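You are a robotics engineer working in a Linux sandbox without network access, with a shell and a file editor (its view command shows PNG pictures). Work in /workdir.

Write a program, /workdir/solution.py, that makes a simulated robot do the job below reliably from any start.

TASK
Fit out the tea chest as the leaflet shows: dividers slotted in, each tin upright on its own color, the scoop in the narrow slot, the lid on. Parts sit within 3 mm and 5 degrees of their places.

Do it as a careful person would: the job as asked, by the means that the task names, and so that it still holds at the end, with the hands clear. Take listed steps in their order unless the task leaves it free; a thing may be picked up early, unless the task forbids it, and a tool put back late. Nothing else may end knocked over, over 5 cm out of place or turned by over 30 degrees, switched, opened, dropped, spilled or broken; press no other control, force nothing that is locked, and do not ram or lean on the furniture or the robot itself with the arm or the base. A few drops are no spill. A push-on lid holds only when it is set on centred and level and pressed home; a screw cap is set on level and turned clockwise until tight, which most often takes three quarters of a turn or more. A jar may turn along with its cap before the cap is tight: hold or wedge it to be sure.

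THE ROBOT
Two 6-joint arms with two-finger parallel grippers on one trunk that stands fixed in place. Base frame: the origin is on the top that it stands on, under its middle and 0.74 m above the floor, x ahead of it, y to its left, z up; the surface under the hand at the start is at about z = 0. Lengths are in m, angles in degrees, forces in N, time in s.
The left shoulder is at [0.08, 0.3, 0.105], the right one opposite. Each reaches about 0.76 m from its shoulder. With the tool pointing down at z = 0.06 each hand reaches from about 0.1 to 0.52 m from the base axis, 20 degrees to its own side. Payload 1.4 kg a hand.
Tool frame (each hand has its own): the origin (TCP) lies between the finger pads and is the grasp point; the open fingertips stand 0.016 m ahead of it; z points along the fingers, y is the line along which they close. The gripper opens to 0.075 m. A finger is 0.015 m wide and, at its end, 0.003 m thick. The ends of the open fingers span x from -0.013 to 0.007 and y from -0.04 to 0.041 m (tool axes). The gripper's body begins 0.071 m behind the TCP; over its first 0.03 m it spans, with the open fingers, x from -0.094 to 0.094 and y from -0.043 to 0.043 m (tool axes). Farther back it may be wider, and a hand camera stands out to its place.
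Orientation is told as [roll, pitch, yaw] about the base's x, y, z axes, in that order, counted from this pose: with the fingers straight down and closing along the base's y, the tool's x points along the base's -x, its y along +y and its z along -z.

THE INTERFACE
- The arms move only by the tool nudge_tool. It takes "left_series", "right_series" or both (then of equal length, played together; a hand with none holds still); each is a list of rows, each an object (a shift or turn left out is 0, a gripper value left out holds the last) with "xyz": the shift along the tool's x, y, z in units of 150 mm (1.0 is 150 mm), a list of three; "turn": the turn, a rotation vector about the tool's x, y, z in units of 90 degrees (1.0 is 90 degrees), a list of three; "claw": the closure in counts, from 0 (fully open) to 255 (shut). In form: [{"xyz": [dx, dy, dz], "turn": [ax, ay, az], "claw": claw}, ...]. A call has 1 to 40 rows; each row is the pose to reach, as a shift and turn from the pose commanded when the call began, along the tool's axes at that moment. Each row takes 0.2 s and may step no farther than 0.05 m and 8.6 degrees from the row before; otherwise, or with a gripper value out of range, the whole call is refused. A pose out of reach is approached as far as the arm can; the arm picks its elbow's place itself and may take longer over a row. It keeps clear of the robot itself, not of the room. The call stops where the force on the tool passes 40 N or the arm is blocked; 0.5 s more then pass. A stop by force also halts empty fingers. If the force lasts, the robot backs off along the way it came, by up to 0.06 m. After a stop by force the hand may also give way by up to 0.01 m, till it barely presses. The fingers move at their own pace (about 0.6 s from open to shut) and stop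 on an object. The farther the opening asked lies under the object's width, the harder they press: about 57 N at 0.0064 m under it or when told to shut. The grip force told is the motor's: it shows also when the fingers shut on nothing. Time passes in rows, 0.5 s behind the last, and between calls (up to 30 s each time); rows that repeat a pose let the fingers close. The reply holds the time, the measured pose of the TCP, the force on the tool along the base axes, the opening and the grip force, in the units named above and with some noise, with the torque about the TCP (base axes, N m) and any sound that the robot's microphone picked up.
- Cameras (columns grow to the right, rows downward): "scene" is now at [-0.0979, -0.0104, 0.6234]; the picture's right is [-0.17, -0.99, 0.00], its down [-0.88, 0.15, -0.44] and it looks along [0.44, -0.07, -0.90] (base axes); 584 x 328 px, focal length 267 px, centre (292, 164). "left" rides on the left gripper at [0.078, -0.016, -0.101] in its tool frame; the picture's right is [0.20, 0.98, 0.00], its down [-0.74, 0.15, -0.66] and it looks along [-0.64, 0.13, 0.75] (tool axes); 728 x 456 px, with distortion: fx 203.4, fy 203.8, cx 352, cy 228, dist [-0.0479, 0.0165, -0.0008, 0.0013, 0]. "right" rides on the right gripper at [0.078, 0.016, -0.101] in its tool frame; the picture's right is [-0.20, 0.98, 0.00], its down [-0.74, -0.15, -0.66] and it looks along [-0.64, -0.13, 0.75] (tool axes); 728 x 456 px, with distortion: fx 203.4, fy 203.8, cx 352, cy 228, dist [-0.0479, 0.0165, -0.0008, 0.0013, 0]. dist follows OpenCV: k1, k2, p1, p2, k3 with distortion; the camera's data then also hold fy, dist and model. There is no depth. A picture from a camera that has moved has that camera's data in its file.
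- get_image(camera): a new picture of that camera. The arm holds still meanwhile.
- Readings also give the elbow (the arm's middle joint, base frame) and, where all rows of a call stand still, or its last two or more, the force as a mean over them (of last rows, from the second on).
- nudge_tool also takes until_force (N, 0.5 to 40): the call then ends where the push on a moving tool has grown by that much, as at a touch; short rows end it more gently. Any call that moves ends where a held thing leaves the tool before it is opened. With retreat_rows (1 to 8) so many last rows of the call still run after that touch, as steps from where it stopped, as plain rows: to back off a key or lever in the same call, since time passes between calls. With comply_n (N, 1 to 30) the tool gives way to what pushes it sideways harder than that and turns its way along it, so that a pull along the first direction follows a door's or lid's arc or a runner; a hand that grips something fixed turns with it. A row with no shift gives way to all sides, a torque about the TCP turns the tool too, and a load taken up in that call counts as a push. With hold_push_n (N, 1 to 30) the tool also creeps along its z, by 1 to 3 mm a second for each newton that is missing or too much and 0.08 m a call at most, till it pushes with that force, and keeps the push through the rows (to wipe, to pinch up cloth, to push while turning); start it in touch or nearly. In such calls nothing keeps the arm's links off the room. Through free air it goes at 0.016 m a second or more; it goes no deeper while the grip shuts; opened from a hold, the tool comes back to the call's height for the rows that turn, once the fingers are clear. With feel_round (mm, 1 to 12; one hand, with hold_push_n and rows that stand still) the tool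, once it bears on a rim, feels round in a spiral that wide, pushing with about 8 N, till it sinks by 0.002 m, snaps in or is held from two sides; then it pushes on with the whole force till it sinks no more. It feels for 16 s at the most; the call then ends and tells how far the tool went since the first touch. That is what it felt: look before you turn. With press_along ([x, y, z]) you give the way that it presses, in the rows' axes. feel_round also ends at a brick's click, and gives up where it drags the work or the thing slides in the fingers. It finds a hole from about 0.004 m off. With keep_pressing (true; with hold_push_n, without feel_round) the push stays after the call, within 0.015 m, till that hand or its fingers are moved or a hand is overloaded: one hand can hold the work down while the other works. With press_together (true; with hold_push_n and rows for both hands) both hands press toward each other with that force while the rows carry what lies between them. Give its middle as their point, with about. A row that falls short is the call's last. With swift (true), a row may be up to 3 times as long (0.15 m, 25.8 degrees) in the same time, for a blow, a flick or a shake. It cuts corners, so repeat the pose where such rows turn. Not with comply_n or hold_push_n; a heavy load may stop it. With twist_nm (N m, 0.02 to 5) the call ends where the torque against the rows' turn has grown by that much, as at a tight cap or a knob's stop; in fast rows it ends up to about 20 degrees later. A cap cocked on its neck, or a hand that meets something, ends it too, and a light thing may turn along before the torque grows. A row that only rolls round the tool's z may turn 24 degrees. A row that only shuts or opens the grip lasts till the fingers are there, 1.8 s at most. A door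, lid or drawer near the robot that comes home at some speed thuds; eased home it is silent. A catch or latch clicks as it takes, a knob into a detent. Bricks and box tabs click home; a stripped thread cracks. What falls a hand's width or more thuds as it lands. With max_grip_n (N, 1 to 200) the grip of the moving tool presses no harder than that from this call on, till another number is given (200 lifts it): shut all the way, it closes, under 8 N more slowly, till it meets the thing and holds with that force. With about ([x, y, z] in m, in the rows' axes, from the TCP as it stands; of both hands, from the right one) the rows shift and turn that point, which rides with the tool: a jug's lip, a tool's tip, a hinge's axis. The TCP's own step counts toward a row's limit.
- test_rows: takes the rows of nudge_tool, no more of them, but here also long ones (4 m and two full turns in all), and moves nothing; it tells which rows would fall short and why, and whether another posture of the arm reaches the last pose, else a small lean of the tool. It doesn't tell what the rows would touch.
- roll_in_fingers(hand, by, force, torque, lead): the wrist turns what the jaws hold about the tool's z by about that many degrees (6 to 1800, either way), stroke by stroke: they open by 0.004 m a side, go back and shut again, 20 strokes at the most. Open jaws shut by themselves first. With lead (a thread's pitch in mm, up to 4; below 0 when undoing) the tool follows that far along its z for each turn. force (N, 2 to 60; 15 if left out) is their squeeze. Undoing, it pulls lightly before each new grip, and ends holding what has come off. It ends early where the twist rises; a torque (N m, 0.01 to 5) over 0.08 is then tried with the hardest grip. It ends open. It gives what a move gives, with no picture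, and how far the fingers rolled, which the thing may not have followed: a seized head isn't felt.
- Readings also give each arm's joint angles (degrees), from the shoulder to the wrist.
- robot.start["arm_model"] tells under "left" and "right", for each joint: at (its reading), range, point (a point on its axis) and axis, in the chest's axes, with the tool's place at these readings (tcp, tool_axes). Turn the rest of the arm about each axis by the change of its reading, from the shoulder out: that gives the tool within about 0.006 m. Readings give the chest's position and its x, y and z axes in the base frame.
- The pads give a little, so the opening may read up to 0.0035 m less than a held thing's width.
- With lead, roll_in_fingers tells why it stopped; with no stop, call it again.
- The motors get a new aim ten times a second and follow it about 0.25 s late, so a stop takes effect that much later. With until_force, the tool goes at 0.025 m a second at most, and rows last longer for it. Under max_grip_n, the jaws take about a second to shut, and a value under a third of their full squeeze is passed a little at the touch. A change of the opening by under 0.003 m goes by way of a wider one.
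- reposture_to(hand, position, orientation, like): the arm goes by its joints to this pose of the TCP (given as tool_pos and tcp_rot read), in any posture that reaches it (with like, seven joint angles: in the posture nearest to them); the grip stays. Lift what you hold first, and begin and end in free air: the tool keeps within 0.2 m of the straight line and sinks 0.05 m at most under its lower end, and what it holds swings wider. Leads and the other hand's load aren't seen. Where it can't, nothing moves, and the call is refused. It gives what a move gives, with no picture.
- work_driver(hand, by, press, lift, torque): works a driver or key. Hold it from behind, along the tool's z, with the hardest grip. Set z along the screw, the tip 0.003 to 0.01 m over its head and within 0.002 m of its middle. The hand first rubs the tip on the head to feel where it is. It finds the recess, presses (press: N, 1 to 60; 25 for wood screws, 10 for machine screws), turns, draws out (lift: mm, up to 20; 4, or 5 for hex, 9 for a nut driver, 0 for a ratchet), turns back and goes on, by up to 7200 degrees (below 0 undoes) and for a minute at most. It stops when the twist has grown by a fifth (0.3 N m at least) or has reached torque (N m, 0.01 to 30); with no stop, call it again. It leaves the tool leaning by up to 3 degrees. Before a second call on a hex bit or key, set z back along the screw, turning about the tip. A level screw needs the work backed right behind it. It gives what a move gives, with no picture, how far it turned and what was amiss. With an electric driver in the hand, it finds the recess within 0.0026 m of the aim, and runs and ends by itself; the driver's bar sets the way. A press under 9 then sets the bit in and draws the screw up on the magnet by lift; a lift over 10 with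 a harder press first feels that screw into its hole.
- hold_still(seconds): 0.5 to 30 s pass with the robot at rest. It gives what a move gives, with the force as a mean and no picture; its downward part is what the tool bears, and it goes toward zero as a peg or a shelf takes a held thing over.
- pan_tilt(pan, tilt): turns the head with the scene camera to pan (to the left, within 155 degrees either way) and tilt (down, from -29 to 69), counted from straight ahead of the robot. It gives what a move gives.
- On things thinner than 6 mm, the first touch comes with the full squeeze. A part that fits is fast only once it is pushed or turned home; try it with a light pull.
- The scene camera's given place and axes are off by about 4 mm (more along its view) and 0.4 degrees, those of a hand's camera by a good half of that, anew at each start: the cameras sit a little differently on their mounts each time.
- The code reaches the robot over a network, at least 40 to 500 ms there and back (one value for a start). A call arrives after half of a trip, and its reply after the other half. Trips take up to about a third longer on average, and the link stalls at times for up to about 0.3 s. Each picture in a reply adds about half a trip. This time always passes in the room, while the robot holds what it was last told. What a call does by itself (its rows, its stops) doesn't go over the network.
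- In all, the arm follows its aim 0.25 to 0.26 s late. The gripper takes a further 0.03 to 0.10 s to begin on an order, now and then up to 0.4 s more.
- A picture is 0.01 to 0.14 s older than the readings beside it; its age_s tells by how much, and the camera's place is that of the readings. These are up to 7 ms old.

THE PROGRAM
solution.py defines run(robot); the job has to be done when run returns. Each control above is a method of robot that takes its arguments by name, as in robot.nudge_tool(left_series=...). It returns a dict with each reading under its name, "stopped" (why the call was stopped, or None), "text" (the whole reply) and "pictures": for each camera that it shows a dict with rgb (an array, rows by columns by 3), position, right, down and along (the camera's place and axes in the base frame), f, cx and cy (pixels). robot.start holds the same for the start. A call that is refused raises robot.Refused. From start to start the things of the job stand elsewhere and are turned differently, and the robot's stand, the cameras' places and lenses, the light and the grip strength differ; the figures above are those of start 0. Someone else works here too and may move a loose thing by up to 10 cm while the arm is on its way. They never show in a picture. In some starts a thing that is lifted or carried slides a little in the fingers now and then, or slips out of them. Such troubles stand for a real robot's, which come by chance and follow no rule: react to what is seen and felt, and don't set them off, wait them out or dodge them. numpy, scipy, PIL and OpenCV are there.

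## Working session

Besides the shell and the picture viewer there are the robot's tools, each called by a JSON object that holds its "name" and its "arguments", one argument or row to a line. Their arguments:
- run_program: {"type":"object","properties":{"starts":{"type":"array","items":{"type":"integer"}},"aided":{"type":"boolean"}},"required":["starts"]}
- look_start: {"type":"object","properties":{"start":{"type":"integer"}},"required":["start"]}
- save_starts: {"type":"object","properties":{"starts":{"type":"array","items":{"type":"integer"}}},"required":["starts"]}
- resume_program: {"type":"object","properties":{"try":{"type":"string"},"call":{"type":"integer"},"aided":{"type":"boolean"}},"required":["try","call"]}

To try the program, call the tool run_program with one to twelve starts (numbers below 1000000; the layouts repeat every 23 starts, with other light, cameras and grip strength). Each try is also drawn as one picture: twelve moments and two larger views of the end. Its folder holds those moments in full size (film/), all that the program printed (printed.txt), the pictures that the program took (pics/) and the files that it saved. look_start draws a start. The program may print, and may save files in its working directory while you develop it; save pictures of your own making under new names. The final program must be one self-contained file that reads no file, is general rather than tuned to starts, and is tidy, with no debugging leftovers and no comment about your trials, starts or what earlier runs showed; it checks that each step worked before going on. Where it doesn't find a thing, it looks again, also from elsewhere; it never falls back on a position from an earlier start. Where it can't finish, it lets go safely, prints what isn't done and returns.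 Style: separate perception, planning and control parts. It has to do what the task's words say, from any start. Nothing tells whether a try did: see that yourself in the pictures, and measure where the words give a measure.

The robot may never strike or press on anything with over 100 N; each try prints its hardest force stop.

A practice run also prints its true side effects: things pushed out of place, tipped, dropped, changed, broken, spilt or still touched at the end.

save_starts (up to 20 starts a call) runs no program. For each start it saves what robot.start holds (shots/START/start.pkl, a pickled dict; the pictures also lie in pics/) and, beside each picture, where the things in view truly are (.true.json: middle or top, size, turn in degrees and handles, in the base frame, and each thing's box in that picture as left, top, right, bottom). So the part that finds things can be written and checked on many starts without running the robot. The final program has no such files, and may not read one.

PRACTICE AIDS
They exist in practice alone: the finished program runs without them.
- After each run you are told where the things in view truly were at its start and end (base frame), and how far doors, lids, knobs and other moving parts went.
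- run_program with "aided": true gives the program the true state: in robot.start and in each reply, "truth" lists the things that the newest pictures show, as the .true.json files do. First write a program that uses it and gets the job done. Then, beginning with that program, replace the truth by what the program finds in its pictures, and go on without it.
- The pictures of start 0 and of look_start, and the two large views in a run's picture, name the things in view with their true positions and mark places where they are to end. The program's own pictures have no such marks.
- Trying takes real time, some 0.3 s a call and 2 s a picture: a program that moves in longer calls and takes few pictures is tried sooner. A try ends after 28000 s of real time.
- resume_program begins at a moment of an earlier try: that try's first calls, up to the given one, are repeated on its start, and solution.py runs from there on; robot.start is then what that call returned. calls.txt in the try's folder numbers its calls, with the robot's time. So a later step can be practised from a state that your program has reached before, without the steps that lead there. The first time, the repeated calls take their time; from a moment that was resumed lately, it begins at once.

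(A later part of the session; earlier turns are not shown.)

```bash
cd /workdir; cat src/2b_eyes.py src/3_planning.py
```

```text
TABLE_AREA = ((0.0, 0.72), (-0.78, 0.75))

# Ways in which a part may have slid in the fingers: along the tool's x and z, and in pitch.
SLIDES = [(0, 0, 0), (0, 0.005, 0), (0, 0, 7), (0, 0, -7), (0.005, 0, 0), (-0.005, 0, 0), (0, -0.004, 0),
          (0, 0.005, 7), (0, 0.005, -7), (0, 0.01, 0), (0, 0, 14), (0, 0, -14)]


def around(frame, reach):
    return [(middle - reach, middle + reach) for middle in frame[:2, 3]]


def merit(fit):
    return fit.points * fit.support ** 2


def stood_up(frame, height):
    """The upright pose on the table that keeps a thing's point at that height in place."""
    return upright(*carry(frame, height * Z)[:2], 0, yaw_of(frame))


class Calibration:
    """A Kalman filter for the offsets of an arm's joint readings, and for the chest's x, y and yaw
    as that arm finds them.  It learns from things that stand level on the table, and from seeing
    the same chest out of different postures."""

    DRIFT = np.diag(np.r_[np.radians([0.01, 0.04, 0.04, 0.1, 0.1, 0.04]), 0.0002, 0.0002, 0.05 * DEG] ** 2)

    def __init__(self, linkage):
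        self.linkage, self.state = linkage, np.zeros(9)
        self.doubt = np.diag(np.r_[np.radians([0.7, 1, 1, 2, 2, 3.5]), 1, 1, 1] ** 2)

    @property
    def offsets(self):
        return self.state[:6]

    @property
    def chest(self):
        return upright(*self.state[6:8], 0, self.state[8])

    def expect_chest(self, frame, reach):
        self.state[6:] = *frame[:2, 3], yaw_of(frame)
        self.doubt[6:], self.doubt[:, 6:] = 0, 0
        self.doubt[6:, 6:] = np.diag(np.square([reach, reach, reach / 0.4]))

    def learn(self, reading, in_tool, errors):
        """Takes in a thing's pose in the tool frame.  The errors are those of its height and lean,
        and for the chest also those of its place and yaw."""
        def misfit(state):
            seen = self.linkage.tool(reading + state[:6]) @ in_tool
            yaw = yaw_of(upright(yaw=-state[8]) @ seen)
            return np.r_[seen[2, 3], seen[:2, 2], carry(seen, RIM * Z)[:2] - state[6:8], yaw][:len(noise)]

        noise = np.diag(np.repeat(errors, [1, 2, 2, 1][:len(errors)]) ** 2)
        self.doubt += self.DRIFT
        for _ in range(2):
            now = misfit(self.state)
            slopes = np.array([misfit(self.state + 1e-4 * unit) - now for unit in np.eye(9)]).T / 1e-4
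            spread = slopes @ self.doubt @ slopes.T + noise
            if now[3:] @ np.linalg.solve(spread[3:, 3:], now[3:]) < 18:
                gain = self.doubt @ slopes.T @ np.linalg.inv(spread)
                self.state = self.state - gain @ now
                self.doubt -= gain @ slopes @ self.doubt
                break
            self.expect_chest(self.linkage.tool(reading + self.offsets) @ in_tool, 0.1)


class Eyes:
    """Takes pictures, finds the things in them and keeps the workplace up to date."""

    def __init__(self, robot, arms, workplace):
        self.robot, self.arms, self.workplace = robot, arms, workplace
        self.mounts = {side: self.find_mount(arm) for side, arm in arms.items()}
        self.overview = None

    def picture(self, camera):
        return View(self.robot.get_image(camera=camera)["pictures"][camera])

    def find_mount(self, arm):
        """Measures where the camera sits on the hand, by the open fingers in its picture."""
        view = View(self.robot.start["pictures"][arm.name])
        view.relative = np.log(view.relative)      # the fingers are dark
        fit = fit_shape(view, finger_shape(arm.side), arm.tool, [0.002] * 3 + [0.25 * DEG] * 3,
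                        (8, 5, 3, 2, 1.5), view.pose)
        return inverse(fit.pose if fit.support > 0.5 else arm.tool) @ view.pose

    def block_robot(self, view, skip=None):
        bodies = [np.vstack([circle(0.042, z, 12) for z in (0, 0.03)]),
                  np.vstack([circle(0.018, z, 12) for z in (0, 0.42)])]
        for arm in self.arms.values():
            if arm is not skip:
                bodies += arm.linkage.bodies(arm.joints, arm.width)
            if arm.part is not None:
                bodies += arm.part.bodies(arm.tool @ arm.held)
        view.blocked = view.covered(bodies, 1)

    def scene_view(self, pan):
        self.robot.pan_tilt(pan=pan, tilt=57)
        view = self.picture("scene")
        self.block_robot(view)
        return view

    def hand_view(self, arm):
        view = self.picture(arm.name)
        view.pose = arm.tool @ self.mounts[arm.side]
        view.block_hand(arm.tool, arm.width)
        return view

    def is_held(self, thing):
        return any(thing is arm.part for arm in self.arms.values())

    # ---- finding things roughly

    def sightings(self, view, thing, area=TABLE_AREA, step=0.003, count=1, blocked=None):
        """The best scores of a thing's pattern, with their poses, where no other thing stands."""
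        taken = [(other.pose, other.blocks) for other in self.workplace.others(thing)
                 if other not in thing.contents and not self.is_held(other)]
        return scan(view, thing.pattern, area, step, thing.yaws, count, blocked, taken)

    def best_sighting(self, view, thing):
        """Like sightings, for the whole table; places that were tried in vain count for less."""
        return max(((score - 0.2 * sum(gap_between(frame, place)[0] < 0.03 for place in thing.refuted), frame)
                    for score, frame in self.sightings(view, thing, count=1 + 4 * len(thing.refuted))),
                   key=lambda sighting: sighting[0])

    def find_leaflets(self, view):
        avoid = []
        for _ in range(3):
            leaflet = Leaflet()
            score, leaflet.pose = scan(view, leaflet.pattern, ((0.3, 0.65), (-1.0, 1.1)), 0.005, leaflet.yaws,
                                       1, taken=avoid)[0]
            if score > 0.35:
                self.workplace.leaflets.append(leaflet)
                avoid.append((leaflet.pose, np.array([block(box(-0.4, 0.4, -0.42, 0.42, 0, 0.1))])))

    def keep_overview(self, view):
        """Keeps a scene picture, with the known things marked, to tell where the table is bare."""
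        view.blocked = view.covered([thing.outline(thing.pose) for thing in self.workplace.others()], 4)
        self.overview = view

    def is_bare(self, points):
        view = self.overview
        spots = np.rint(view.pixels(points[view.shows(points)])).astype(int)
        return (view.likeness("table")[spots[:, 1], spots[:, 0]] < 0.4).sum() < 0.2 * len(points)

    def check_neighbours(self, view, thing):
        """Looks whether the loose things near a thing still stand where they did."""
        for other in self.workplace.others(thing):
            near = np.linalg.norm(other.pose[:2, 3] - thing.pose[:2, 3]) < 0.25
            if near and not self.is_held(other) and self.workplace.holder(other) is other \
                    and not isinstance(other, Leaflet):
                score, frame = self.sightings(view, other, around(other.pose, 0.12))[0]
                if score > other.sure and gap_between(frame, other.pose)[0] > 0.007:
                    other.move_to(other.alike(frame))

    # ---- measuring them

    def hiding(self, view, thing):
        """The pixels in which a thing may be hidden by others."""
        eye, holder, bodies = view.pose[:3, 3], self.workplace.holder(thing), []
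        for other in self.workplace.others(thing):
            nearer = np.linalg.norm(other.pose[:2, 3] - eye[:2]) < np.linalg.norm(thing.pose[:2, 3] - eye[:2])
            if other is holder or other in holder.contents:
                if isinstance(other, Tin) and (nearer or not isinstance(thing, Tin)):
                    bodies.append(carry(other.pose, np.vstack([circle(TIN_RADIUS, z, 16)
                                                               for z in (0.035, TIN_HEIGHT)])))
            elif self.is_held(other) or nearer:
                bodies += other.bodies(other.pose)
        return view.covered(bodies, 3)

    def in_sight(self, arm, tool, thing):
        """How many of a thing's edge samples the camera would see past the hand and its load."""
        view = View(self.robot.start["pictures"][arm.name])
        view.pose = tool @ self.mounts[arm.side]
        view.block_hand(tool, arm.width)
        view.blocked = view.covered(arm.part.bodies(tool @ arm.held), 3)
        places = thing.shape.edges[:, :3]
        return view.shows(carry(thing.pose, places[places[:, 2] > LEDGE - 0.001])).sum()

    def measure(self, view, thing, reach):
        """The best fit of a thing's shape, within a reach of the place where it is thought to be."""
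        blocked, shape, spread = self.hiding(view, thing), thing.shape, [0.006] * 3 + [2 * DEG] * 3
        guesses = [thing.pose]
        if reach:
            for score, frame in self.sightings(view, thing, around(thing.pose, reach), 0.002, 5, blocked):
                if score > 0.5 * thing.sure:
                    guesses += [thing.alike(frame @ upright(yaw=yaw)) for yaw in thing.lookalikes]
        return max((fit_shape(view, shape, guess, spread, blocked=blocked) for guess in guesses), key=merit)

    def locate(self, arm, view, thing):
        """Measures a thing that stands on the table, and with it the arm's errors.  Gives the
        thing's pose as seen, which is exact with respect to the hand."""
        fit = Fit(thing.pose, 0, 0)
        for reach in (0, 0.04, 0.13):
            fit = max(fit, self.measure(view, thing, reach), key=merit)
            if fit.support > (0.62 if gap_between(fit.pose, thing.pose)[0] < 0.003 else 0.72):
                break
        if fit.support < thing.enough or fit.points < 20 or lean_of(fit.pose) > 9 * DEG:
            raise Lost(thing)
        in_tool = inverse(arm.tool) @ fit.pose
        arm.calibration.learn(arm.reading, in_tool, thing.errors)
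        view.pose = arm.tool @ self.mounts[arm.side]
        if arm.part is not None:
            arm.part.pose = arm.tool @ arm.held
        thing.move_to(stood_up(arm.tool @ in_tool, RIM))
        return arm.tool @ in_tool

    def locate_within(self, view, part, holder, seen):
        """Measures a part that stands in the chest or the rest, which was seen at a pose."""
        guess = seen @ inverse(holder.pose) @ part.pose
        fit = fit_shape(view, part.shape, guess, part.leeway, (4, 2.5, 1.5, 1.5), blocked=self.hiding(view, part),
                        walls=(seen, holder.shape.solids))
        view.items.append((part.shape, inverse(view.pose) @ fit.pose))  #DBG
        e = inverse(seen @ holder.contents[part]) @ fit.pose  #DBG
        print(f"    [{view.name}] {part.name} within sup {fit.support:.2f} n {fit.points}", (e[:3, 3] * 1000).round(2), np.degrees(turn_of(e)).round(1))  #DBG
        return fit

    def locate_held(self, arm, view):
        """Looks whether the part has slid in the fingers, and if so measures it anew."""
        part, chest = arm.part, self.workplace.chest
        before, walls = arm.tool @ arm.held, (chest.pose, chest.shape.solids)
        fit = fit_shape(view, part.shape, before, 0.05 * part.give, (1.5,), arm.tool, walls=walls)
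        slid = max((fit_shape(view, part.shape, before, part.give, (4, 2.5, 1.5, 1.5), arm.tool,
                              np.array([x, 0, z, 0, pitch * DEG, 0]), walls=walls)
                    for x, z, pitch in SLIDES[:1 if fit.support > 0.7 else None]), key=merit)
        if slid.support > fit.support + 0.07 and view.apart(part.shape, before, slid.pose) > part.jitter:
            fit, arm.held = slid, inverse(arm.tool) @ slid.pose
        part.pose = arm.tool @ arm.held
        if fit.support < 0.3:
            raise Setback(f"the {part.name} can't be seen in the fingers")

# ======================================================================================
# Planning
# ======================================================================================

CLEAR_HEIGHT = 0.077      # over all loose things, wherever they stand
RELEASE = 0.005       # the fingers open by this much to let go in the chest
AWKWARD = 2.0      # the cost of a move from which a better one is sought

Leg = namedtuple("Leg", "side start end")
Grasp = namedtuple("Grasp", "cost tool")


class Linkage:
    """Kinematics of the left (side 1) or right (side -1) arm.  Its joints are the swing, the
    shoulder, the elbow, and the wrist's pitch, yaw and roll; arrays hold one posture a row."""

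    UPPER, FORE, CRANK, LINK = 0.264, 0.25224, 13.76 * DEG, 0.074
    TIP = np.array([0.044, 0, 0.1664])
    LOW, HIGH = np.radians([[-135, -80, 28, -88, -88, -118], [135, 110, 165, 88, 88, 118]])

    def __init__(self, side):
        self.side = side
        self.base = np.array([0.06, 0.3 * side, 0.105])
        self.parked = self.aloft(128 * DEG * side)

    @staticmethod
    def aloft(swing):
        """A posture in which the arm can swing over everything on the table."""
        return np.r_[swing, np.radians([24, 54, 72, 0, 0])]

    def skeleton(self, joints):
        """The places of shoulder, elbow, wrist and the hand's root."""
        swing, shoulder, elbow, pitch = joints.T[:4, :, None]
        out = np.cos(swing) * X + np.sin(swing) * Y
        places = [self.base + 0.02 * out]
        for length, angle in ((self.UPPER, shoulder), (self.FORE, shoulder + elbow - self.CRANK),
                              (self.LINK, shoulder + elbow + pitch)):
            places.append(places[-1] + length * (np.sin(angle) * out + np.cos(angle) * Z))
        return places

    def tools(self, joints):
        wrist = np.column_stack([joints[:, 1:4].sum(1), joints[:, 4:]])
        rotation = (Rotation.from_euler("z", joints[:, :1]) * Rotation.from_euler("YXZ", wrist)).as_matrix()
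        tools = np.tile(np.eye(4), (len(joints), 1, 1))
        tools[:, :3, :3] = rotation
        tools[:, :3, 3] = self.skeleton(joints)[3] + rotation @ self.TIP
        return tools

    def postures(self, tools):
        root = tools[:, :3, 3] - tools[:, :3, :3] @ self.TIP - self.base
        swing = np.arctan2(root[:, 1], root[:, 0])
        wrist = turn(-swing[:, None] * Z) @ tools[:, :3, :3]
        slope = np.arctan2(wrist[:, 0, 2], wrist[:, 2, 2]) % (2 * np.pi)
        out = np.hypot(root[:, 0], root[:, 1]) - 0.02 - self.LINK * np.sin(slope)
        up = root[:, 2] - self.LINK * np.cos(slope)
        bend = np.arccos(np.clip((out ** 2 + up ** 2 - self.UPPER ** 2 - self.FORE ** 2)
                                 / (2 * self.UPPER * self.FORE), -1, 1))
        shoulder = np.arctan2(out, up) - np.arctan2(self.FORE * np.sin(bend),
                                                    self.UPPER + self.FORE * np.cos(bend))
        elbow = bend + self.CRANK
        return np.column_stack([swing, shoulder, elbow, slope - shoulder - elbow,
                                -np.arcsin(np.clip(wrist[:, 1, 2], -1, 1)),
                                np.arctan2(wrist[:, 1, 0], wrist[:, 1, 1])])

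    def tool(self, joints):
        return self.tools(joints[None])[0]

    def posture(self, tool):
        return self.postures(tool[None])[0]

    def bodies(self, joints, opening):
        """The corner points of convex bodies that enclose the arm."""
        places = [self.base - 0.06 * Z] + [place[0] for place in self.skeleton(joints[None])]
        ball = np.vstack([circle(0.044, 0, 8), circle(0.03, 0.034, 6), circle(0.03, -0.034, 6)])
        hand = finger_pieces(opening) + [corners(solid) for solid in (HAND_BODY, HAND_MOTOR, HAND_CAMERA)]
        return ([np.vstack([a + ball, b + ball]) for a, b in zip(places, places[1:])]
                + [carry(self.tool(joints), points) for points in hand])

    def leeway(self, joints):
        """How far the joints stay from the ends of their ranges."""
        return np.minimum(joints - self.LOW, self.HIGH - joints).min(-1)

    def raised(self, joints, height):
        """The posture with the tool that much higher, pitched outward if it has to be."""
        tools = np.tile(shifted(self.tool(joints), height * Z), (20, 1, 1))
        axis = np.sin(joints[0]) * X - np.cos(joints[0]) * Y
        tools[:, :3, :3] = turn(np.arange(20)[:, None] * 3 * DEG * axis) @ tools[:, :3, :3]
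        options = self.postures(tools)
        fine = self.leeway(options) > min(5 * DEG, self.leeway(joints) - DEG)
        return options[fine.argmax()] if fine.any() else joints - [0, height / 0.5, 0, 0, 0, 0]


def distance_to(obstacles, points):
    """How far points are from the nearest block (up to 0.1).  An obstacle is a pose with blocks."""
    flat = points.reshape(-1, 3)
    result = np.full(len(flat), 0.1)
    for frame, blocks in obstacles:
        local = carry(inverse(frame), flat)
        near = np.flatnonzero(((local > (blocks[:, :3] - blocks[:, 3:6]).min(0) - 0.07)
                               & (local < (blocks[:, :3] + blocks[:, 3:6]).max(0) + 0.07)).all(1))
        excess = np.abs(local[near, None] - blocks[:, :3]) - blocks[:, 3:6]
        flank = excess[..., :2] + blocks[:, 6:]
        flank = np.linalg.norm(np.maximum(flank, 0), axis=-1) + np.minimum(flank.max(-1), 0) - blocks[:, 6]
        gap = np.hypot(np.maximum(flank, 0), np.maximum(excess[..., 2], 0))
        gap += np.minimum(np.maximum(flank, excess[..., 2]), 0)
        result[near] = np.minimum(result[near], gap.min(1))
    return result.reshape(points.shape[:-1])


def spread_over(tools, points):
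    """Points of the tool frame at each of several tool poses."""
    return points @ tools[:, :3, :3].transpose(0, 2, 1) + tools[:, None, :3, 3]


def arm_balls(linkage, joints):
    """Points along the upper arm, and along the forearm and wrist."""
    shoulder, elbow, wrist, root = (place[:, None] for place in linkage.skeleton(joints))
    shares = np.linspace(0, 1, 9)[:, None]
    return shoulder + shares * (elbow - shoulder), np.hstack([elbow + shares * (wrist - elbow), root])


def clearances(linkage, joints, opening, obstacles, load=None):
    """For each posture, the free room round the fingers and round the rest of the arm.  A load
    (points in the tool frame) counts with the fingers."""
    tools = linkage.tools(joints)
    obstacles = obstacles + TRUNK
    fingers = finger_points(opening)
    fingers = spread_over(tools, fingers if load is None else np.vstack([fingers, load]))
    body = spread_over(tools, HAND_POINTS)
    upper, fore = arm_balls(linkage, joints)
    to_upper = np.linalg.norm(body[:, :, None] - upper[:, None], axis=-1).min((1, 2)) - ARM_RADIUS
    return distance_to(obstacles, fingers).min(1), np.min(
        [distance_to(obstacles, body).min(1), body[..., 2].min(1) - 0.02, to_upper,
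         distance_to(obstacles, fore).min(1) - ARM_RADIUS], 0)


def grasp_options(linkage, frame, turns, grips, opening, rise, obstacles):
    """For each grip, the cheapest way to hold a part at a pose and to come and go from above.
    The part looks the same after each of the turns.  A way that can't be taken costs infinity."""
    tools = np.array([frame @ upright(yaw=yaw) for yaw in turns])[:, None] @ grips
    low = tools.reshape(-1, 4, 4)
    high = low.copy()
    high[:, 2, 3] += rise
    joints = linkage.postures(np.vstack([low, high])).reshape(2, -1, 6)
    leeway = linkage.leeway(joints).min(0)
    cost = np.full(len(low), np.inf)
    fine = np.flatnonzero(leeway > 2.5 * DEG)
    if len(fine):
        fingers, body = (room.reshape(2, -1).min(0) for room in
                         clearances(linkage, joints[:, fine].reshape(-1, 6), opening, obstacles))
        cost[fine] = np.where((fingers < 0.0005) | (body < 0.003), np.inf,
                              4 * ramp(leeway[fine], 11 * DEG, 2.5 * DEG) ** 2
                              + 4 * ramp(fingers, 0.009, 0) ** 2 + 5 * ramp(body, 0.03, 0) ** 2
                              + 0.1 * joints[0, fine, 5] ** 2 + 0.5 * joints[0, fine, 4] ** 2
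                              + ramp(joints[0, fine, 2], 60 * DEG, 30 * DEG))
    cost = cost.reshape(len(turns), len(grips))
    return [Grasp(cost[best, i], tools[best, i]) for i, best in enumerate(cost.argmin(0))]


class Planner:
    """Chooses arms, grips and paths among the things of a workplace."""

    def __init__(self, workplace, is_bare):
        self.workplace, self.is_bare = workplace, is_bare
        self.linkages = {side: Linkage(side) for side in (1, -1)}

    def opening(self, part):
        """How wide the fingers come to a part where it now stands."""
        hemmed_in = part in self.workplace.chest.contents and isinstance(part, (Tin, Scoop))
        return part.width + RELEASE if hemmed_in else part.opening

    def table_options(self, side, part, frame, grips, turns=None):
        """The ways to take a part from, or set it down at, a place."""
        return grasp_options(self.linkages[side], frame, turns or part.turns, grips, self.opening(part),
                             part.rise, self.workplace.obstacles(part))

    def seat_options(self, side, part, grips):
        """The ways to set a part into its place in the chest."""
        return grasp_options(self.linkages[side], self.workplace.chest.pose @ part.seat, part.turns, grips,
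                             part.width + RELEASE, part.depth + 0.012, self.workplace.obstacles(part))

    def free_spots(self, part):
        """Places between the arms where a part can be set down, the roomiest first."""
        obstacles, spots = self.workplace.obstacles(part) + TRUNK, []
        for x, y, _ in grid(np.arange(0.12, 0.47, 0.04), np.arange(-0.42, 0.2, 0.04), [0]):
            for yaw in [0] if isinstance(part, Tin) else np.radians(range(0, 360 // len(part.turns), 30)):
                outline = part.outline(upright(x, y, 0, yaw))
                room = distance_to(obstacles, outline).min()
                if room > 0.02 and self.is_bare(outline * [1, 1, 0]):
                    spots.append((min(room, 0.05) - 0.03 * np.hypot(x - 0.28, y), upright(x, y, 0, yaw)))
        spots = [spot for _, spot in sorted(spots, key=lambda entry: -entry[0])]
        return spots[::max(1, len(spots) // 60)]

    @staticmethod
    def best_leg(costs, starts, ends):
        """The least cost of a move between two sets of options, with its arm and both tool poses."""
        cost, side, i = min((starts[side][i].cost + ends[side][i].cost + costs[i], side, i)
                            for side in starts for i in range(len(costs)))
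        return cost, side, starts[side][i].tool, ends[side][i].tool

    def next_leg(self, part, holder=None, held=None):
        """The next move of a part, which the arm on one side may already hold: to the chest (its
        end is then None), or first to a tool pose over the table, to be taken anew from there."""
        if holder is None:
            grips, costs = part.grips, part.grip_costs
            starts = {side: self.table_options(side, part, part.pose, grips) for side in self.linkages}
        else:
            grips, costs, starts = inverse(held)[None], [0], {holder: [Grasp(0, None)]}
        least, side, start, _ = self.best_leg(costs, starts, {side: self.seat_options(side, part, grips)
                                                              for side in starts})
        leg = Leg(side, start, None)
        if least > (AWKWARD if holder is None else 2 * AWKWARD) + part.relay_cost:
            ends = {side: self.seat_options(side, part, part.grips) for side in self.linkages}
            floor = min(option.cost for options in ends.values() for option in options) + part.relay_cost
            for spot in self.free_spots(part):
                first, side, start, end = self.best_leg(costs, starts, {
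                    side: self.table_options(side, part, spot, grips) for side in starts})
                if first + floor < least:
                    here = {side: self.table_options(side, part, spot, part.grips) for side in self.linkages}
                    cost = first + self.best_leg(part.grip_costs, here, ends)[0] + part.relay_cost
                    if cost < least:
                        least, leg = cost, Leg(side, start, end)
                    if least < floor + AWKWARD:
                        break
        print("  plan", part.name, leg.side, "relay" if leg.end is not None else "", round(least, 2))  #DBG
        if not np.isfinite(least):
            raise Setback(f"no arm can bring the {part.name} to its place")
        return leg

    def is_clear(self, side, joints, opening, load=None, skip=None):
        linkage = self.linkages[side]
        room = clearances(linkage, joints[None], opening, self.workplace.obstacles(skip), load)
        return linkage.leeway(joints) > 2 * DEG and np.min(room) > 0.012

    def path(self, side, start, goal, opening, load=None, skip=None):
        """Postures that lead from start to goal, no higher than it takes to stay clear."""
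        linkage, obstacles = self.linkages[side], self.workplace.obstacles(skip)
        low = np.vstack([finger_points(opening)[:16], HAND_POINTS, np.zeros((0, 3)) if load is None else load])
        best = -np.inf, None
        for height, arch in ((0, 0), (0.025, 0), (0.05, 0), (0.05, 8), (0.08, 0), (0.08, 10),
                             (0.12, 10), (0.12, 22), (0.16, 30)):
            a, b = (linkage.raised(end, height) if height else end for end in (start, goal))
            lift = np.array([0, -arch * DEG, 0, 0, 0, 0])
            joints = paced(linkage, [start, a, 0.75 * a + 0.25 * b + lift, 0.25 * a + 0.75 * b + lift, b, goal],
                           0.012)
            tools = linkage.tools(joints)
            room = np.minimum(*clearances(linkage, joints, opening, obstacles, load))
            heights = spread_over(tools, low)[..., 2].min(1)
            wanted_room, wanted_height = 0.022, CLEAR_HEIGHT
            for end in (0, -1):
                way = tools[:, :3, 3] - tools[end, :3, 3]
                wanted_room = np.minimum(wanted_room, room[end] - 0.002 + 0.3 * np.linalg.norm(way, axis=1))
                wanted_height = np.minimum(wanted_height, heights[end] - 0.008 + 2 * np.hypot(*way.T[:2]))
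            merit = min((room - wanted_room).min(), 0.2 * (heights - wanted_height).min())
            best = max(best, (merit - (linkage.leeway(joints).min() < 0), joints), key=lambda option: option[0])
            if best[0] >= 0:
                break
        print("  path merit", round(best[0], 4), height, arch) if best[0] < 0 else None  #DBG
        return best[1]


def paced(linkage, postures, stride):
    """Postures along a chain of postures, a stride apart or less, that start and end gently."""
    postures = np.asarray(postures)
    marks = np.linspace(0, len(postures) - 1, max(80, 4 * len(postures)))
    dense = np.column_stack([np.interp(marks, np.arange(len(postures)), joint) for joint in postures.T])
    travel = np.linalg.norm(np.diff(linkage.tools(dense)[:, :3, 3], axis=0), axis=1) / stride
    change = np.diff(dense, axis=0)
    turning = np.abs(np.column_stack([change[:, 0], change[:, 1:4].sum(1), change[:, 4:]])).sum(1) / (8 * DEG)
    effort = np.r_[0, np.cumsum(np.max([travel, turning, np.abs(change).max(1) / (8 * DEG)], 0) + 1e-9)]
    steps = np.r_[0, 0.5, np.ones(max(0, int(np.ceil(effort[-1] - 1)))), 0.5]
    shares = np.cumsum(steps) / steps.sum()
    return np.column_stack([np.interp(shares * effort[-1], effort, joint) for joint in dense.T])
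```

```bash
cd /workdir; cat src/4_control.py src/5_job.py
```

```text
# ======================================================================================
# Control
# ======================================================================================


class Setback(Exception):
    """A step didn't go as it should."""


class Lost(Setback):
    """A thing isn't where it was thought to be."""

    def __init__(self, thing):
        super().__init__(f"the {thing.name} isn't where it was")
        self.thing = thing


class Arm:
    """Moves one arm.  Its aim runs ahead of its readings by a lag, which friction causes."""

    FRICTION = np.radians([0.1, 0.25, 0.2, 0.33, 0.42, 0.46])
    SLACK = np.radians([0.9, 1.2, 1.0, 1.6, 1.6, 2.2])
    OPEN = 0.075

    def __init__(self, robot, side):
        self.robot, self.side, self.name = robot, side, "left" if side > 0 else "right"
        self.linkage = Linkage(side)
        self.calibration = Calibration(self.linkage)
        self.lag, self.heading = np.zeros(6), np.ones(6)
        self.part = self.held = None      # what it holds, and that part's pose in the tool frame
        self.note(robot.start)
        self.aim, self.aim_known = self.reading, False

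    @property
    def joints(self):
        return self.reading + self.calibration.offsets

    @property
    def intended(self):
        """The pose that the present aim stands for."""
        return self.linkage.tool(self.aim + self.calibration.offsets - self.lag)

    @property
    def tool(self):
        return self.linkage.tool(self.joints)

    @property
    def load(self):
        """Points on what it holds, in the tool frame."""
        return None if self.part is None else self.part.outline(self.held)

    @property
    def is_empty(self):
        return self.part is None or self.width < self.part.width - 0.004

    def note(self, reply):
        rotation = Rotation.from_euler("xyz", reply[self.name + "_tcp_rot"], degrees=True).as_matrix()
        self.reading = self.linkage.posture(pose(rotation @ TOOL_DOWN, reply[self.name + "_tool_pos"]))
        self.width = reply[self.name + "_width"]

    def regain_aim(self):
        """Gives the arm an aim in absolute terms, from which its later steps count."""
        joints = self.linkage.raised(self.reading, 0.01)
        tool = self.linkage.tool(joints)
        angles = Rotation.from_matrix(tool[:3, :3] @ TOOL_DOWN).as_euler("xyz", degrees=True)
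        try:
            self.note(self.robot.reposture_to(hand=self.name, position=tool[:3, 3].tolist(),
                                              orientation=angles.tolist()))
            self.aim = joints
        except self.robot.Refused:
            self.aim = self.reading
        self.aim_known = True

    def send(self, aims, opening=None, **options):
        """Runs through aims for the joints, one a row."""
        for first in range(0, len(aims), 40):
            chunk = np.asarray(aims[first:first + 40])
            steps = inverse(self.linkage.tool(self.aim)) @ self.linkage.tools(chunk)
            rows = [{"xyz": (step[:3, 3] / 0.15).tolist(), "turn": (turn_of(step) / (90 * DEG)).tolist()}
                    for step in steps]
            if opening is not None:
                rows[0]["claw"] = int(np.clip(round(255 * (1 - opening / self.OPEN)), 0, 255))
            reply = self.robot.nudge_tool(**{self.name + "_series": rows}, **options)
            self.note(reply)
            self.aim = chunk[-1]
            if reply["stopped"] or "out of reach" in reply["text"]:
                self.aim, self.aim_known = self.reading, "is now the measured" in reply["text"]
                self.lag = np.zeros(6)
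                if "until_force" not in options or not reply["stopped"]:
                    raise Setback(f"the {self.name} arm was stopped: {reply['stopped'] or 'out of reach'}")
                print("   touch:", reply["stopped"])  #DBG
                break
        if self.part is not None and self.is_empty:
            raise Setback(f"the {self.part.name} slipped out")

    def aim_for(self, joints):
        return joints - self.calibration.offsets + self.lag

    def set_fingers(self, opening):
        self.send([self.aim] * 2, opening)

    def head(self, heading):
        """Shifts the lag of the joints that turn back, to help them over their friction."""
        self.lag = self.lag + (heading - self.heading) * self.FRICTION
        self.heading = heading

    def follow(self, path, opening=None):
        """Goes along postures in free air, and closes in on the last."""
        self.lag = self.heading * self.FRICTION
        self.close_in(self.linkage.tool(path[-1]), path[1:-1], opening, 0.75)

    def close_in(self, goal, lead=(), opening=None, learning=0.4):
        """Comes down to a pose with each joint from the same side as before, so that friction
        and play leave the same error each time, and that error is allowed for."""
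        joints = self.linkage.posture(goal)
        rise = self.linkage.raised(joints, 0.008) - joints
        self.head(np.where([0, 1, 1, 1, 0, 0] * rise > 0, -1, 1))
        aim, back = self.aim_for(joints), -self.heading * np.maximum(np.abs(rise), self.SLACK)
        rows = paced(self.linkage, [self.aim, *[self.aim_for(row) + back for row in lead], aim + back],
                     0.03 if self.part else 0.042)[1:]
        self.send([*rows, *[aim + share * back for share in (1, 0.5, 0.2, 0, 0, 0)]], opening)
        self.lag = self.lag + learning * (self.aim - self.reading - self.lag)

    def glide(self, goal, stride=0.008, opening=None, **options):
        """Goes straight to a pose."""
        start = self.intended
        joints = self.linkage.postures(np.array([blend(start, goal, share) for share in np.linspace(0, 1, 9)]))
        joints = paced(self.linkage, joints, stride)
        aims = []
        for before, after in zip(joints, joints[1:]):
            self.head(np.where((after - before) * self.heading < -0.04 * DEG, -self.heading, self.heading))
            aims.append(self.aim_for(after))
        self.send(aims + aims[-1:], opening, **options)

    def wriggle(self, goal, stride, sways, **options):
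        """Goes straight to a pose in short steps, and sways meanwhile, so that what it holds finds
        its way in.  A sway is a vector with its period in rows."""
        start = self.intended
        count = int(gap_between(start, goal)[0] / stride) + 1
        tools = [shifted(blend(start, goal, row / count),
                         sum(vector * np.sin(2 * np.pi * row / period) for vector, period in sways))
                 for row in range(1, count + 1)]
        self.send(self.aim_for(self.linkage.postures(np.array([*tools, goal, goal]))), **options)


class Fitting:
    """Steers the part in a hand into its seat, by that hand's camera.  Heights count from the seat."""

    def __init__(self, arm, eyes, chest, seat):
        self.arm, self.eyes, self.chest, self.seat, self.part = arm, eyes, chest, seat, arm.part
        self.seen = chest.pose
        outline = self.part.outline(upright())
        self.foot = outline[outline[:, 2] < 0.001]

    def look(self):
        view = self.eyes.hand_view(self.arm)
        self.eyes.locate_held(self.arm, view)
        self.seen = self.eyes.locate(self.arm, view, self.chest)

    def report(self, tag, height):  #DBG
        e = inverse(self.seen @ shifted(self.seat, height * Z)) @ self.arm.tool @ self.arm.held  #DBG
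        print("  ", tag, (e[:3, 3] * 1000).round(2), np.degrees(turn_of(e)).round(2))  #DBG

    def goal(self, height):
        return self.seen @ shifted(self.seat, height * Z) @ inverse(self.arm.held)

    def errors(self):
        """How far the points of the part's foot are from their places, along the part's axes."""
        return carry(inverse(self.seen @ self.seat) @ self.arm.tool @ self.arm.held, self.foot) - self.foot

    def within(self, limits):
        return (np.abs(self.errors()[:, :2]) < limits).all()

    def line_up(self, height):
        for _ in range(5):
            self.arm.close_in(self.goal(height))
            self.look()
            self.report("line", height)  #DBG
            if self.within(self.part.play):
                break

    def sink(self, height, stride, **options):
        """Lowers the part and tells whether all of it has come down."""
        self.arm.glide(self.goal(height), stride, **options)
        self.look()
        self.report("sink %.0f" % (height * 1000), height)  #DBG
        return self.errors()[:, 2].max() < height + 0.0032

    def centre(self, height):
        """Shifts the part to the middle of its seat, just above the floor."""
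        for _ in range(4):
            if self.within(self.part.aimed):
                break
            error = (self.errors().mean(0) - height * Z) * [0.8, 0.8, 0.5]
            self.arm.glide(shifted(self.arm.intended, -(self.seen @ self.seat)[:3, :3] @ error), 0.002)
            self.look()
            self.report("centre", height)  #DBG

    def set_home(self):
        self.arm.glide(shifted(self.arm.intended, -(self.errors()[:, 2].mean() + 0.001) * Z), 0.002)

    def lift_out(self):
        self.arm.glide(shifted(self.arm.tool, (self.part.depth + 0.016 - self.errors()[:, 2].min()) * Z))
        self.look()

    def insert(self):
        depth = self.part.depth
        self.arm.close_in(self.goal(depth + 0.022))
        self.look()
        for _ in range(5):
            self.line_up(depth + 0.006)
            if self.sink(depth - 0.006, 0.002) and self.sink(0.004, 0.004, until_force=20):
                self.centre(0.004)
                return self.set_home()
            self.lift_out()
        raise Setback(f"the {self.part.name} doesn't go in")


class LidFitting(Fitting):
    """The lid hides the chest from the hand's camera, so the arm goes by its calibration."""

    def look(self):
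        self.eyes.locate_held(self.arm, self.eyes.hand_view(self.arm))
        self.seen = self.arm.calibration.chest

    def insert(self):
        self.arm.close_in(self.goal(self.part.depth + 0.012))
        self.look()
        for _ in range(5):
            self.line_up(RIM - LEDGE + 0.006)
            self.arm.glide(self.goal(-0.003), 0.002)
            self.look()
            self.report("down", 0)  #DBG
            if self.errors()[:, 2].max() < 0.0035:
                return
            self.arm.glide(shifted(self.arm.tool, 0.015 * Z))
        raise Setback("the lid doesn't go on")


# ======================================================================================
# The job
# ======================================================================================

CARRY_HEIGHT = 0.085      # of a part's foot, when it comes over the chest
LOOKOUTS = np.radians([[swing, shoulder, 80 - shoulder, 85, 0, 0]
                       for shoulder in (-10, 22) for swing in (62, 20, -25, -70)])


def stray(points, a, b):
    """How far apart sideways the points of a thing lie at two of its poses."""
    return np.linalg.norm((carry(a, points) - carry(b, points))[:, :2], axis=1).max()


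class Job:
    def __init__(self, robot):
        self.workplace = Workplace()
        self.chest = self.workplace.chest
        self.arms = {side: Arm(robot, side) for side in (1, -1)}
        self.eyes = Eyes(robot, self.arms, self.workplace)
        self.planner = Planner(self.workplace, self.eyes.is_bare)

    # ---- getting about

    def travel(self, arm, joints, opening=None):
        self.park(self.arms[-arm.side])
        self.go(arm, joints, opening)

    def go(self, arm, joints, opening=None):
        if not arm.aim_known:
            arm.regain_aim()
        linkage, start, end = arm.linkage, arm.joints, joints
        lead, tail = [], []
        if start[0] * arm.side > 100 * DEG:
            start = linkage.aloft(end[0])
            lead = paced(linkage, [arm.joints, start], 0.012)
        if end[0] * arm.side > 100 * DEG:
            end = linkage.aloft(start[0])
            tail = paced(linkage, [end, joints], 0.012)
        path = self.planner.path(arm.side, start, end, max(arm.width, opening or 0), arm.load, arm.part)
        arm.follow([*lead, *path, *tail], opening)

    def park(self, arm):
        if np.abs(arm.joints - arm.linkage.parked).max() > 8 * DEG:
            self.go(arm, arm.linkage.parked)

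    # ---- finding things

    def views(self):
        """Pictures of the table: first the scene camera's, then those of the hands."""
        for arm in self.arms.values():
            self.park(arm)
        for pan in (0, 25, -25):
            yield self.eyes.scene_view(pan)
        for postures in (LOOKOUTS[:4], LOOKOUTS[4:]):
            for arm in self.arms.values():
                for joints in postures * [-arm.side, 1, 1, 1, 1, 1]:
                    if arm.part is None and self.planner.is_clear(arm.side, joints, arm.width):
                        self.travel(arm, joints)
                        view = self.eyes.hand_view(arm)
                        self.eyes.block_robot(view, arm)
                        yield view

    def find(self, things):
        """Looks for things from place after place, till it is sure of them all."""
        best = {thing: (0.5 * thing.sure, None) for thing in things}
        for number, view in enumerate(self.views()):
            first = number == 0 and self.eyes.overview is None
            if first:
                self.eyes.find_leaflets(view)
            for thing in things:
                if thing.pose is None:
                    best[thing] = max(best[thing], self.eyes.best_sighting(view, thing), key=lambda s: s[0])
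                    if best[thing][0] > thing.sure - 0.006 * number:
                        thing.move_to(best[thing][1])
            if first:
                self.eyes.keep_overview(view)
            print("  find", view.name, {t.name[:6]: round(best[t][0], 2) for t in things if t.pose is None or first})  #DBG
            if all(thing.pose is not None for thing in things):
                break
        for thing in things:
            thing.move_to(best[thing][1])
        if self.chest in things and self.chest.pose is not None:
            for arm in self.arms.values():
                arm.calibration.expect_chest(self.chest.pose, 0.012)

    def require(self, thing):
        if thing.pose is None:
            self.find([thing])
        if thing.pose is None:
            raise Setback(f"the {thing.name} can't be found")

    # ---- handling

    def look_at(self, arm, part):
        """Measures a part where it stands; gives the picture and the part's pose as seen."""
        view, holder = self.eyes.hand_view(arm), self.workplace.holder(part)
        seen = self.eyes.locate(arm, view, holder)
        if holder is not part:
            fit = self.eyes.locate_within(view, part, holder, seen)
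            if fit.support < 0.4:
                raise Lost(part)
            seen = fit.pose
            part.pose = shifted(stood_up(seen, DIVIDER_HEIGHT), part.pose[2, 3] * Z)
        return view, seen

    def pick(self, arm, part, tool):
        """Takes a part as planned, unless it turns out to have moved too far for that."""
        before, grip, opening = part.pose, inverse(part.pose) @ tool, self.planner.opening(part)
        self.travel(arm, arm.linkage.posture(shifted(tool, part.rise * Z)), opening)
        view, _ = self.look_at(arm, part)
        self.eyes.check_neighbours(view, self.workplace.holder(part))
        distance, angle = gap_between(before, part.pose)
        cost = self.planner.table_options(arm.side, part, part.pose, grip[None], (0,))[0].cost
        if distance > 0.025 or angle > 15 * DEG or not np.isfinite(cost):
            return
        for _ in range(3):
            arm.close_in(shifted(part.pose @ grip, 0.025 * Z))
            self.look_at(arm, part)
            if stray(finger_points(opening)[:16], arm.tool, part.pose @ grip) < 0.15 * (opening - part.width) + 0.0005:
                break
        arm.glide(part.pose @ grip)
        arm.set_fingers(0)
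        if not part.width - 0.004 < arm.width < part.width + 0.003:
            raise Setback(f"the fingers missed the {part.name}")
        _, seen = self.look_at(arm, part)
        arm.part, arm.held = part, inverse(arm.tool) @ seen
        d = arm.held @ grip  #DBG
        print("  width", arm.width, "held vs plan", (d[:3, 3] * 1000).round(1), np.degrees(turn_of(d)).round(1), np.degrees(arm.joints).round())  #DBG
        self.workplace.holder(part).contents.pop(part, None)
        arm.glide(shifted(arm.tool, part.rise * Z))

    def let_go(self, arm, opening, rise):
        arm.part = None
        arm.set_fingers(opening)
        arm.glide(shifted(arm.tool, rise * Z))

    def set_down(self, arm, part, tool):
        spot = stood_up(tool @ arm.held, 0)
        self.travel(arm, arm.linkage.posture(shifted(tool, part.rise * Z)))
        self.eyes.locate_held(arm, self.eyes.hand_view(arm))
        arm.close_in(shifted(spot @ inverse(arm.held), 0.02 * Z))
        arm.glide(shifted(spot @ inverse(arm.held), -0.003 * Z), 0.005)
        part.pose = spot
        self.let_go(arm, part.opening, part.rise)

    def viewpoint(self, arm, tool):
        """A posture near a pose over the chest, from which the camera sees the chest past the lid."""
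        options = []
        for offset in np.vstack([circle(radius, 0, 12) for radius in (0.11, 0.14, 0.18)]):
            joints = arm.linkage.raised(arm.linkage.posture(shifted(tool, offset)), 0)
            if self.planner.is_clear(arm.side, joints, arm.width, arm.load, arm.part):
                points = self.eyes.in_sight(arm, arm.linkage.tool(joints), self.chest)
                options.append((min(points, 260) - 600 * np.linalg.norm(offset), joints))
        print("  viewpoints", sorted(round(o[0]) for o in options)[-3:], len(options))  #DBG
        if not options:
            raise Setback("there is no room to look at the chest")
        return max(options, key=lambda option: option[0])[1]

    def seat(self, arm, part):
        """Sets a part into the chest, unless the chest turns out to have moved too far for that."""
        before, tool = self.chest.pose, self.planner.seat_options(arm.side, part, inverse(arm.held)[None])[0].tool
        seat = inverse(before) @ tool @ arm.held
        above = arm.linkage.raised(arm.linkage.posture(tool), CARRY_HEIGHT - seat[2, 3])
        print("  seat", np.degrees(arm.linkage.posture(tool)).round())  #DBG
        fitting = Fitting(arm, self.eyes, self.chest, seat)
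        self.travel(arm, self.viewpoint(arm, arm.linkage.tool(above)) if isinstance(part, Lid) else above)
        fitting.look()
        distance, angle = gap_between(fitting.goal(0), tool)
        if distance > 0.02 or angle > 10 * DEG:
            return False
        if isinstance(part, Lid):
            fitting = LidFitting(arm, self.eyes, self.chest, seat)
            self.go(arm, above)
        fitting.insert()
        self.chest.contents[part] = seat
        self.chest.move_to(self.chest.pose)
        self.let_go(arm, self.planner.opening(part), 0.05)
        return self.sits_well(arm, part)

    def sits_well(self, arm, part):
        view = self.eyes.hand_view(arm)
        if isinstance(part, Lid):
            error = inverse(part.pose) @ self.eyes.measure(view, part, 0).pose
            print("  PLACED", (error[:3, 3] * 1000).round(2), np.degrees(turn_of(error)).round(2))  #DBG
            return True
        seen = self.eyes.locate(arm, view, self.chest)
        fit = self.eyes.locate_within(view, part, self.chest, seen)
        distance, angle = gap_between(seen @ self.chest.contents[part], fit.pose)
        print("  PLACED", round(distance * 1000, 2), round(np.degrees(angle), 1))  #DBG
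        return fit.support > 0.4 and distance < 0.0023 and angle < 3 * DEG

    def advance(self, part):
        """Takes the next step with a part, and tells whether it then sits in its place."""
        self.require(self.chest)
        arm = next((arm for arm in self.arms.values() if arm.part is part), None)
        if arm is None:
            self.require(self.workplace.holder(part))
            leg = self.planner.next_leg(part)
            self.pick(self.arms[leg.side], part, leg.start)
            return False
        leg = self.planner.next_leg(part, arm.side, arm.held)
        if leg.end is None:
            return self.seat(arm, part)
        self.set_down(arm, part, leg.end)
        return False

    def recover(self):
        """Brings the hands up to a safe height after a setback."""
        for arm in self.arms.values():
            if arm.part is not None and arm.is_empty:
                arm.part.pose, arm.part = stood_up(arm.tool @ arm.held, 0), None
            if arm.tool[2, 3] < 0.12:
                if arm.part is None:
                    arm.set_fingers(min(arm.width + RELEASE, arm.OPEN))
                arm.glide(shifted(arm.tool, (0.125 - arm.tool[2, 3]) * Z))

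    def fit_in(self, part):
        setback = None
        for _ in range(16):
            try:
                if setback is not None:
                    self.recover()
                setback = None
                if self.advance(part):
                    return
            except Setback as error:
                setback = error
                print("  SETBACK", error)  #DBG
                if isinstance(error, Lost):
                    error.thing.refuted.append(error.thing.pose)
                    error.thing.move_to(None)
        raise setback or Setback(f"the {part.name} doesn't sit in its place")

    def run(self):
        workplace = self.workplace
        self.find([self.chest, workplace.lid, workplace.rest, *workplace.tins, workplace.scoop])
        for part in workplace.parts:
            print(part.name)  #DBG
            self.fit_in(part)
        for arm in self.arms.values():
            self.park(arm)


def run(robot):
    Job(robot).run()
```

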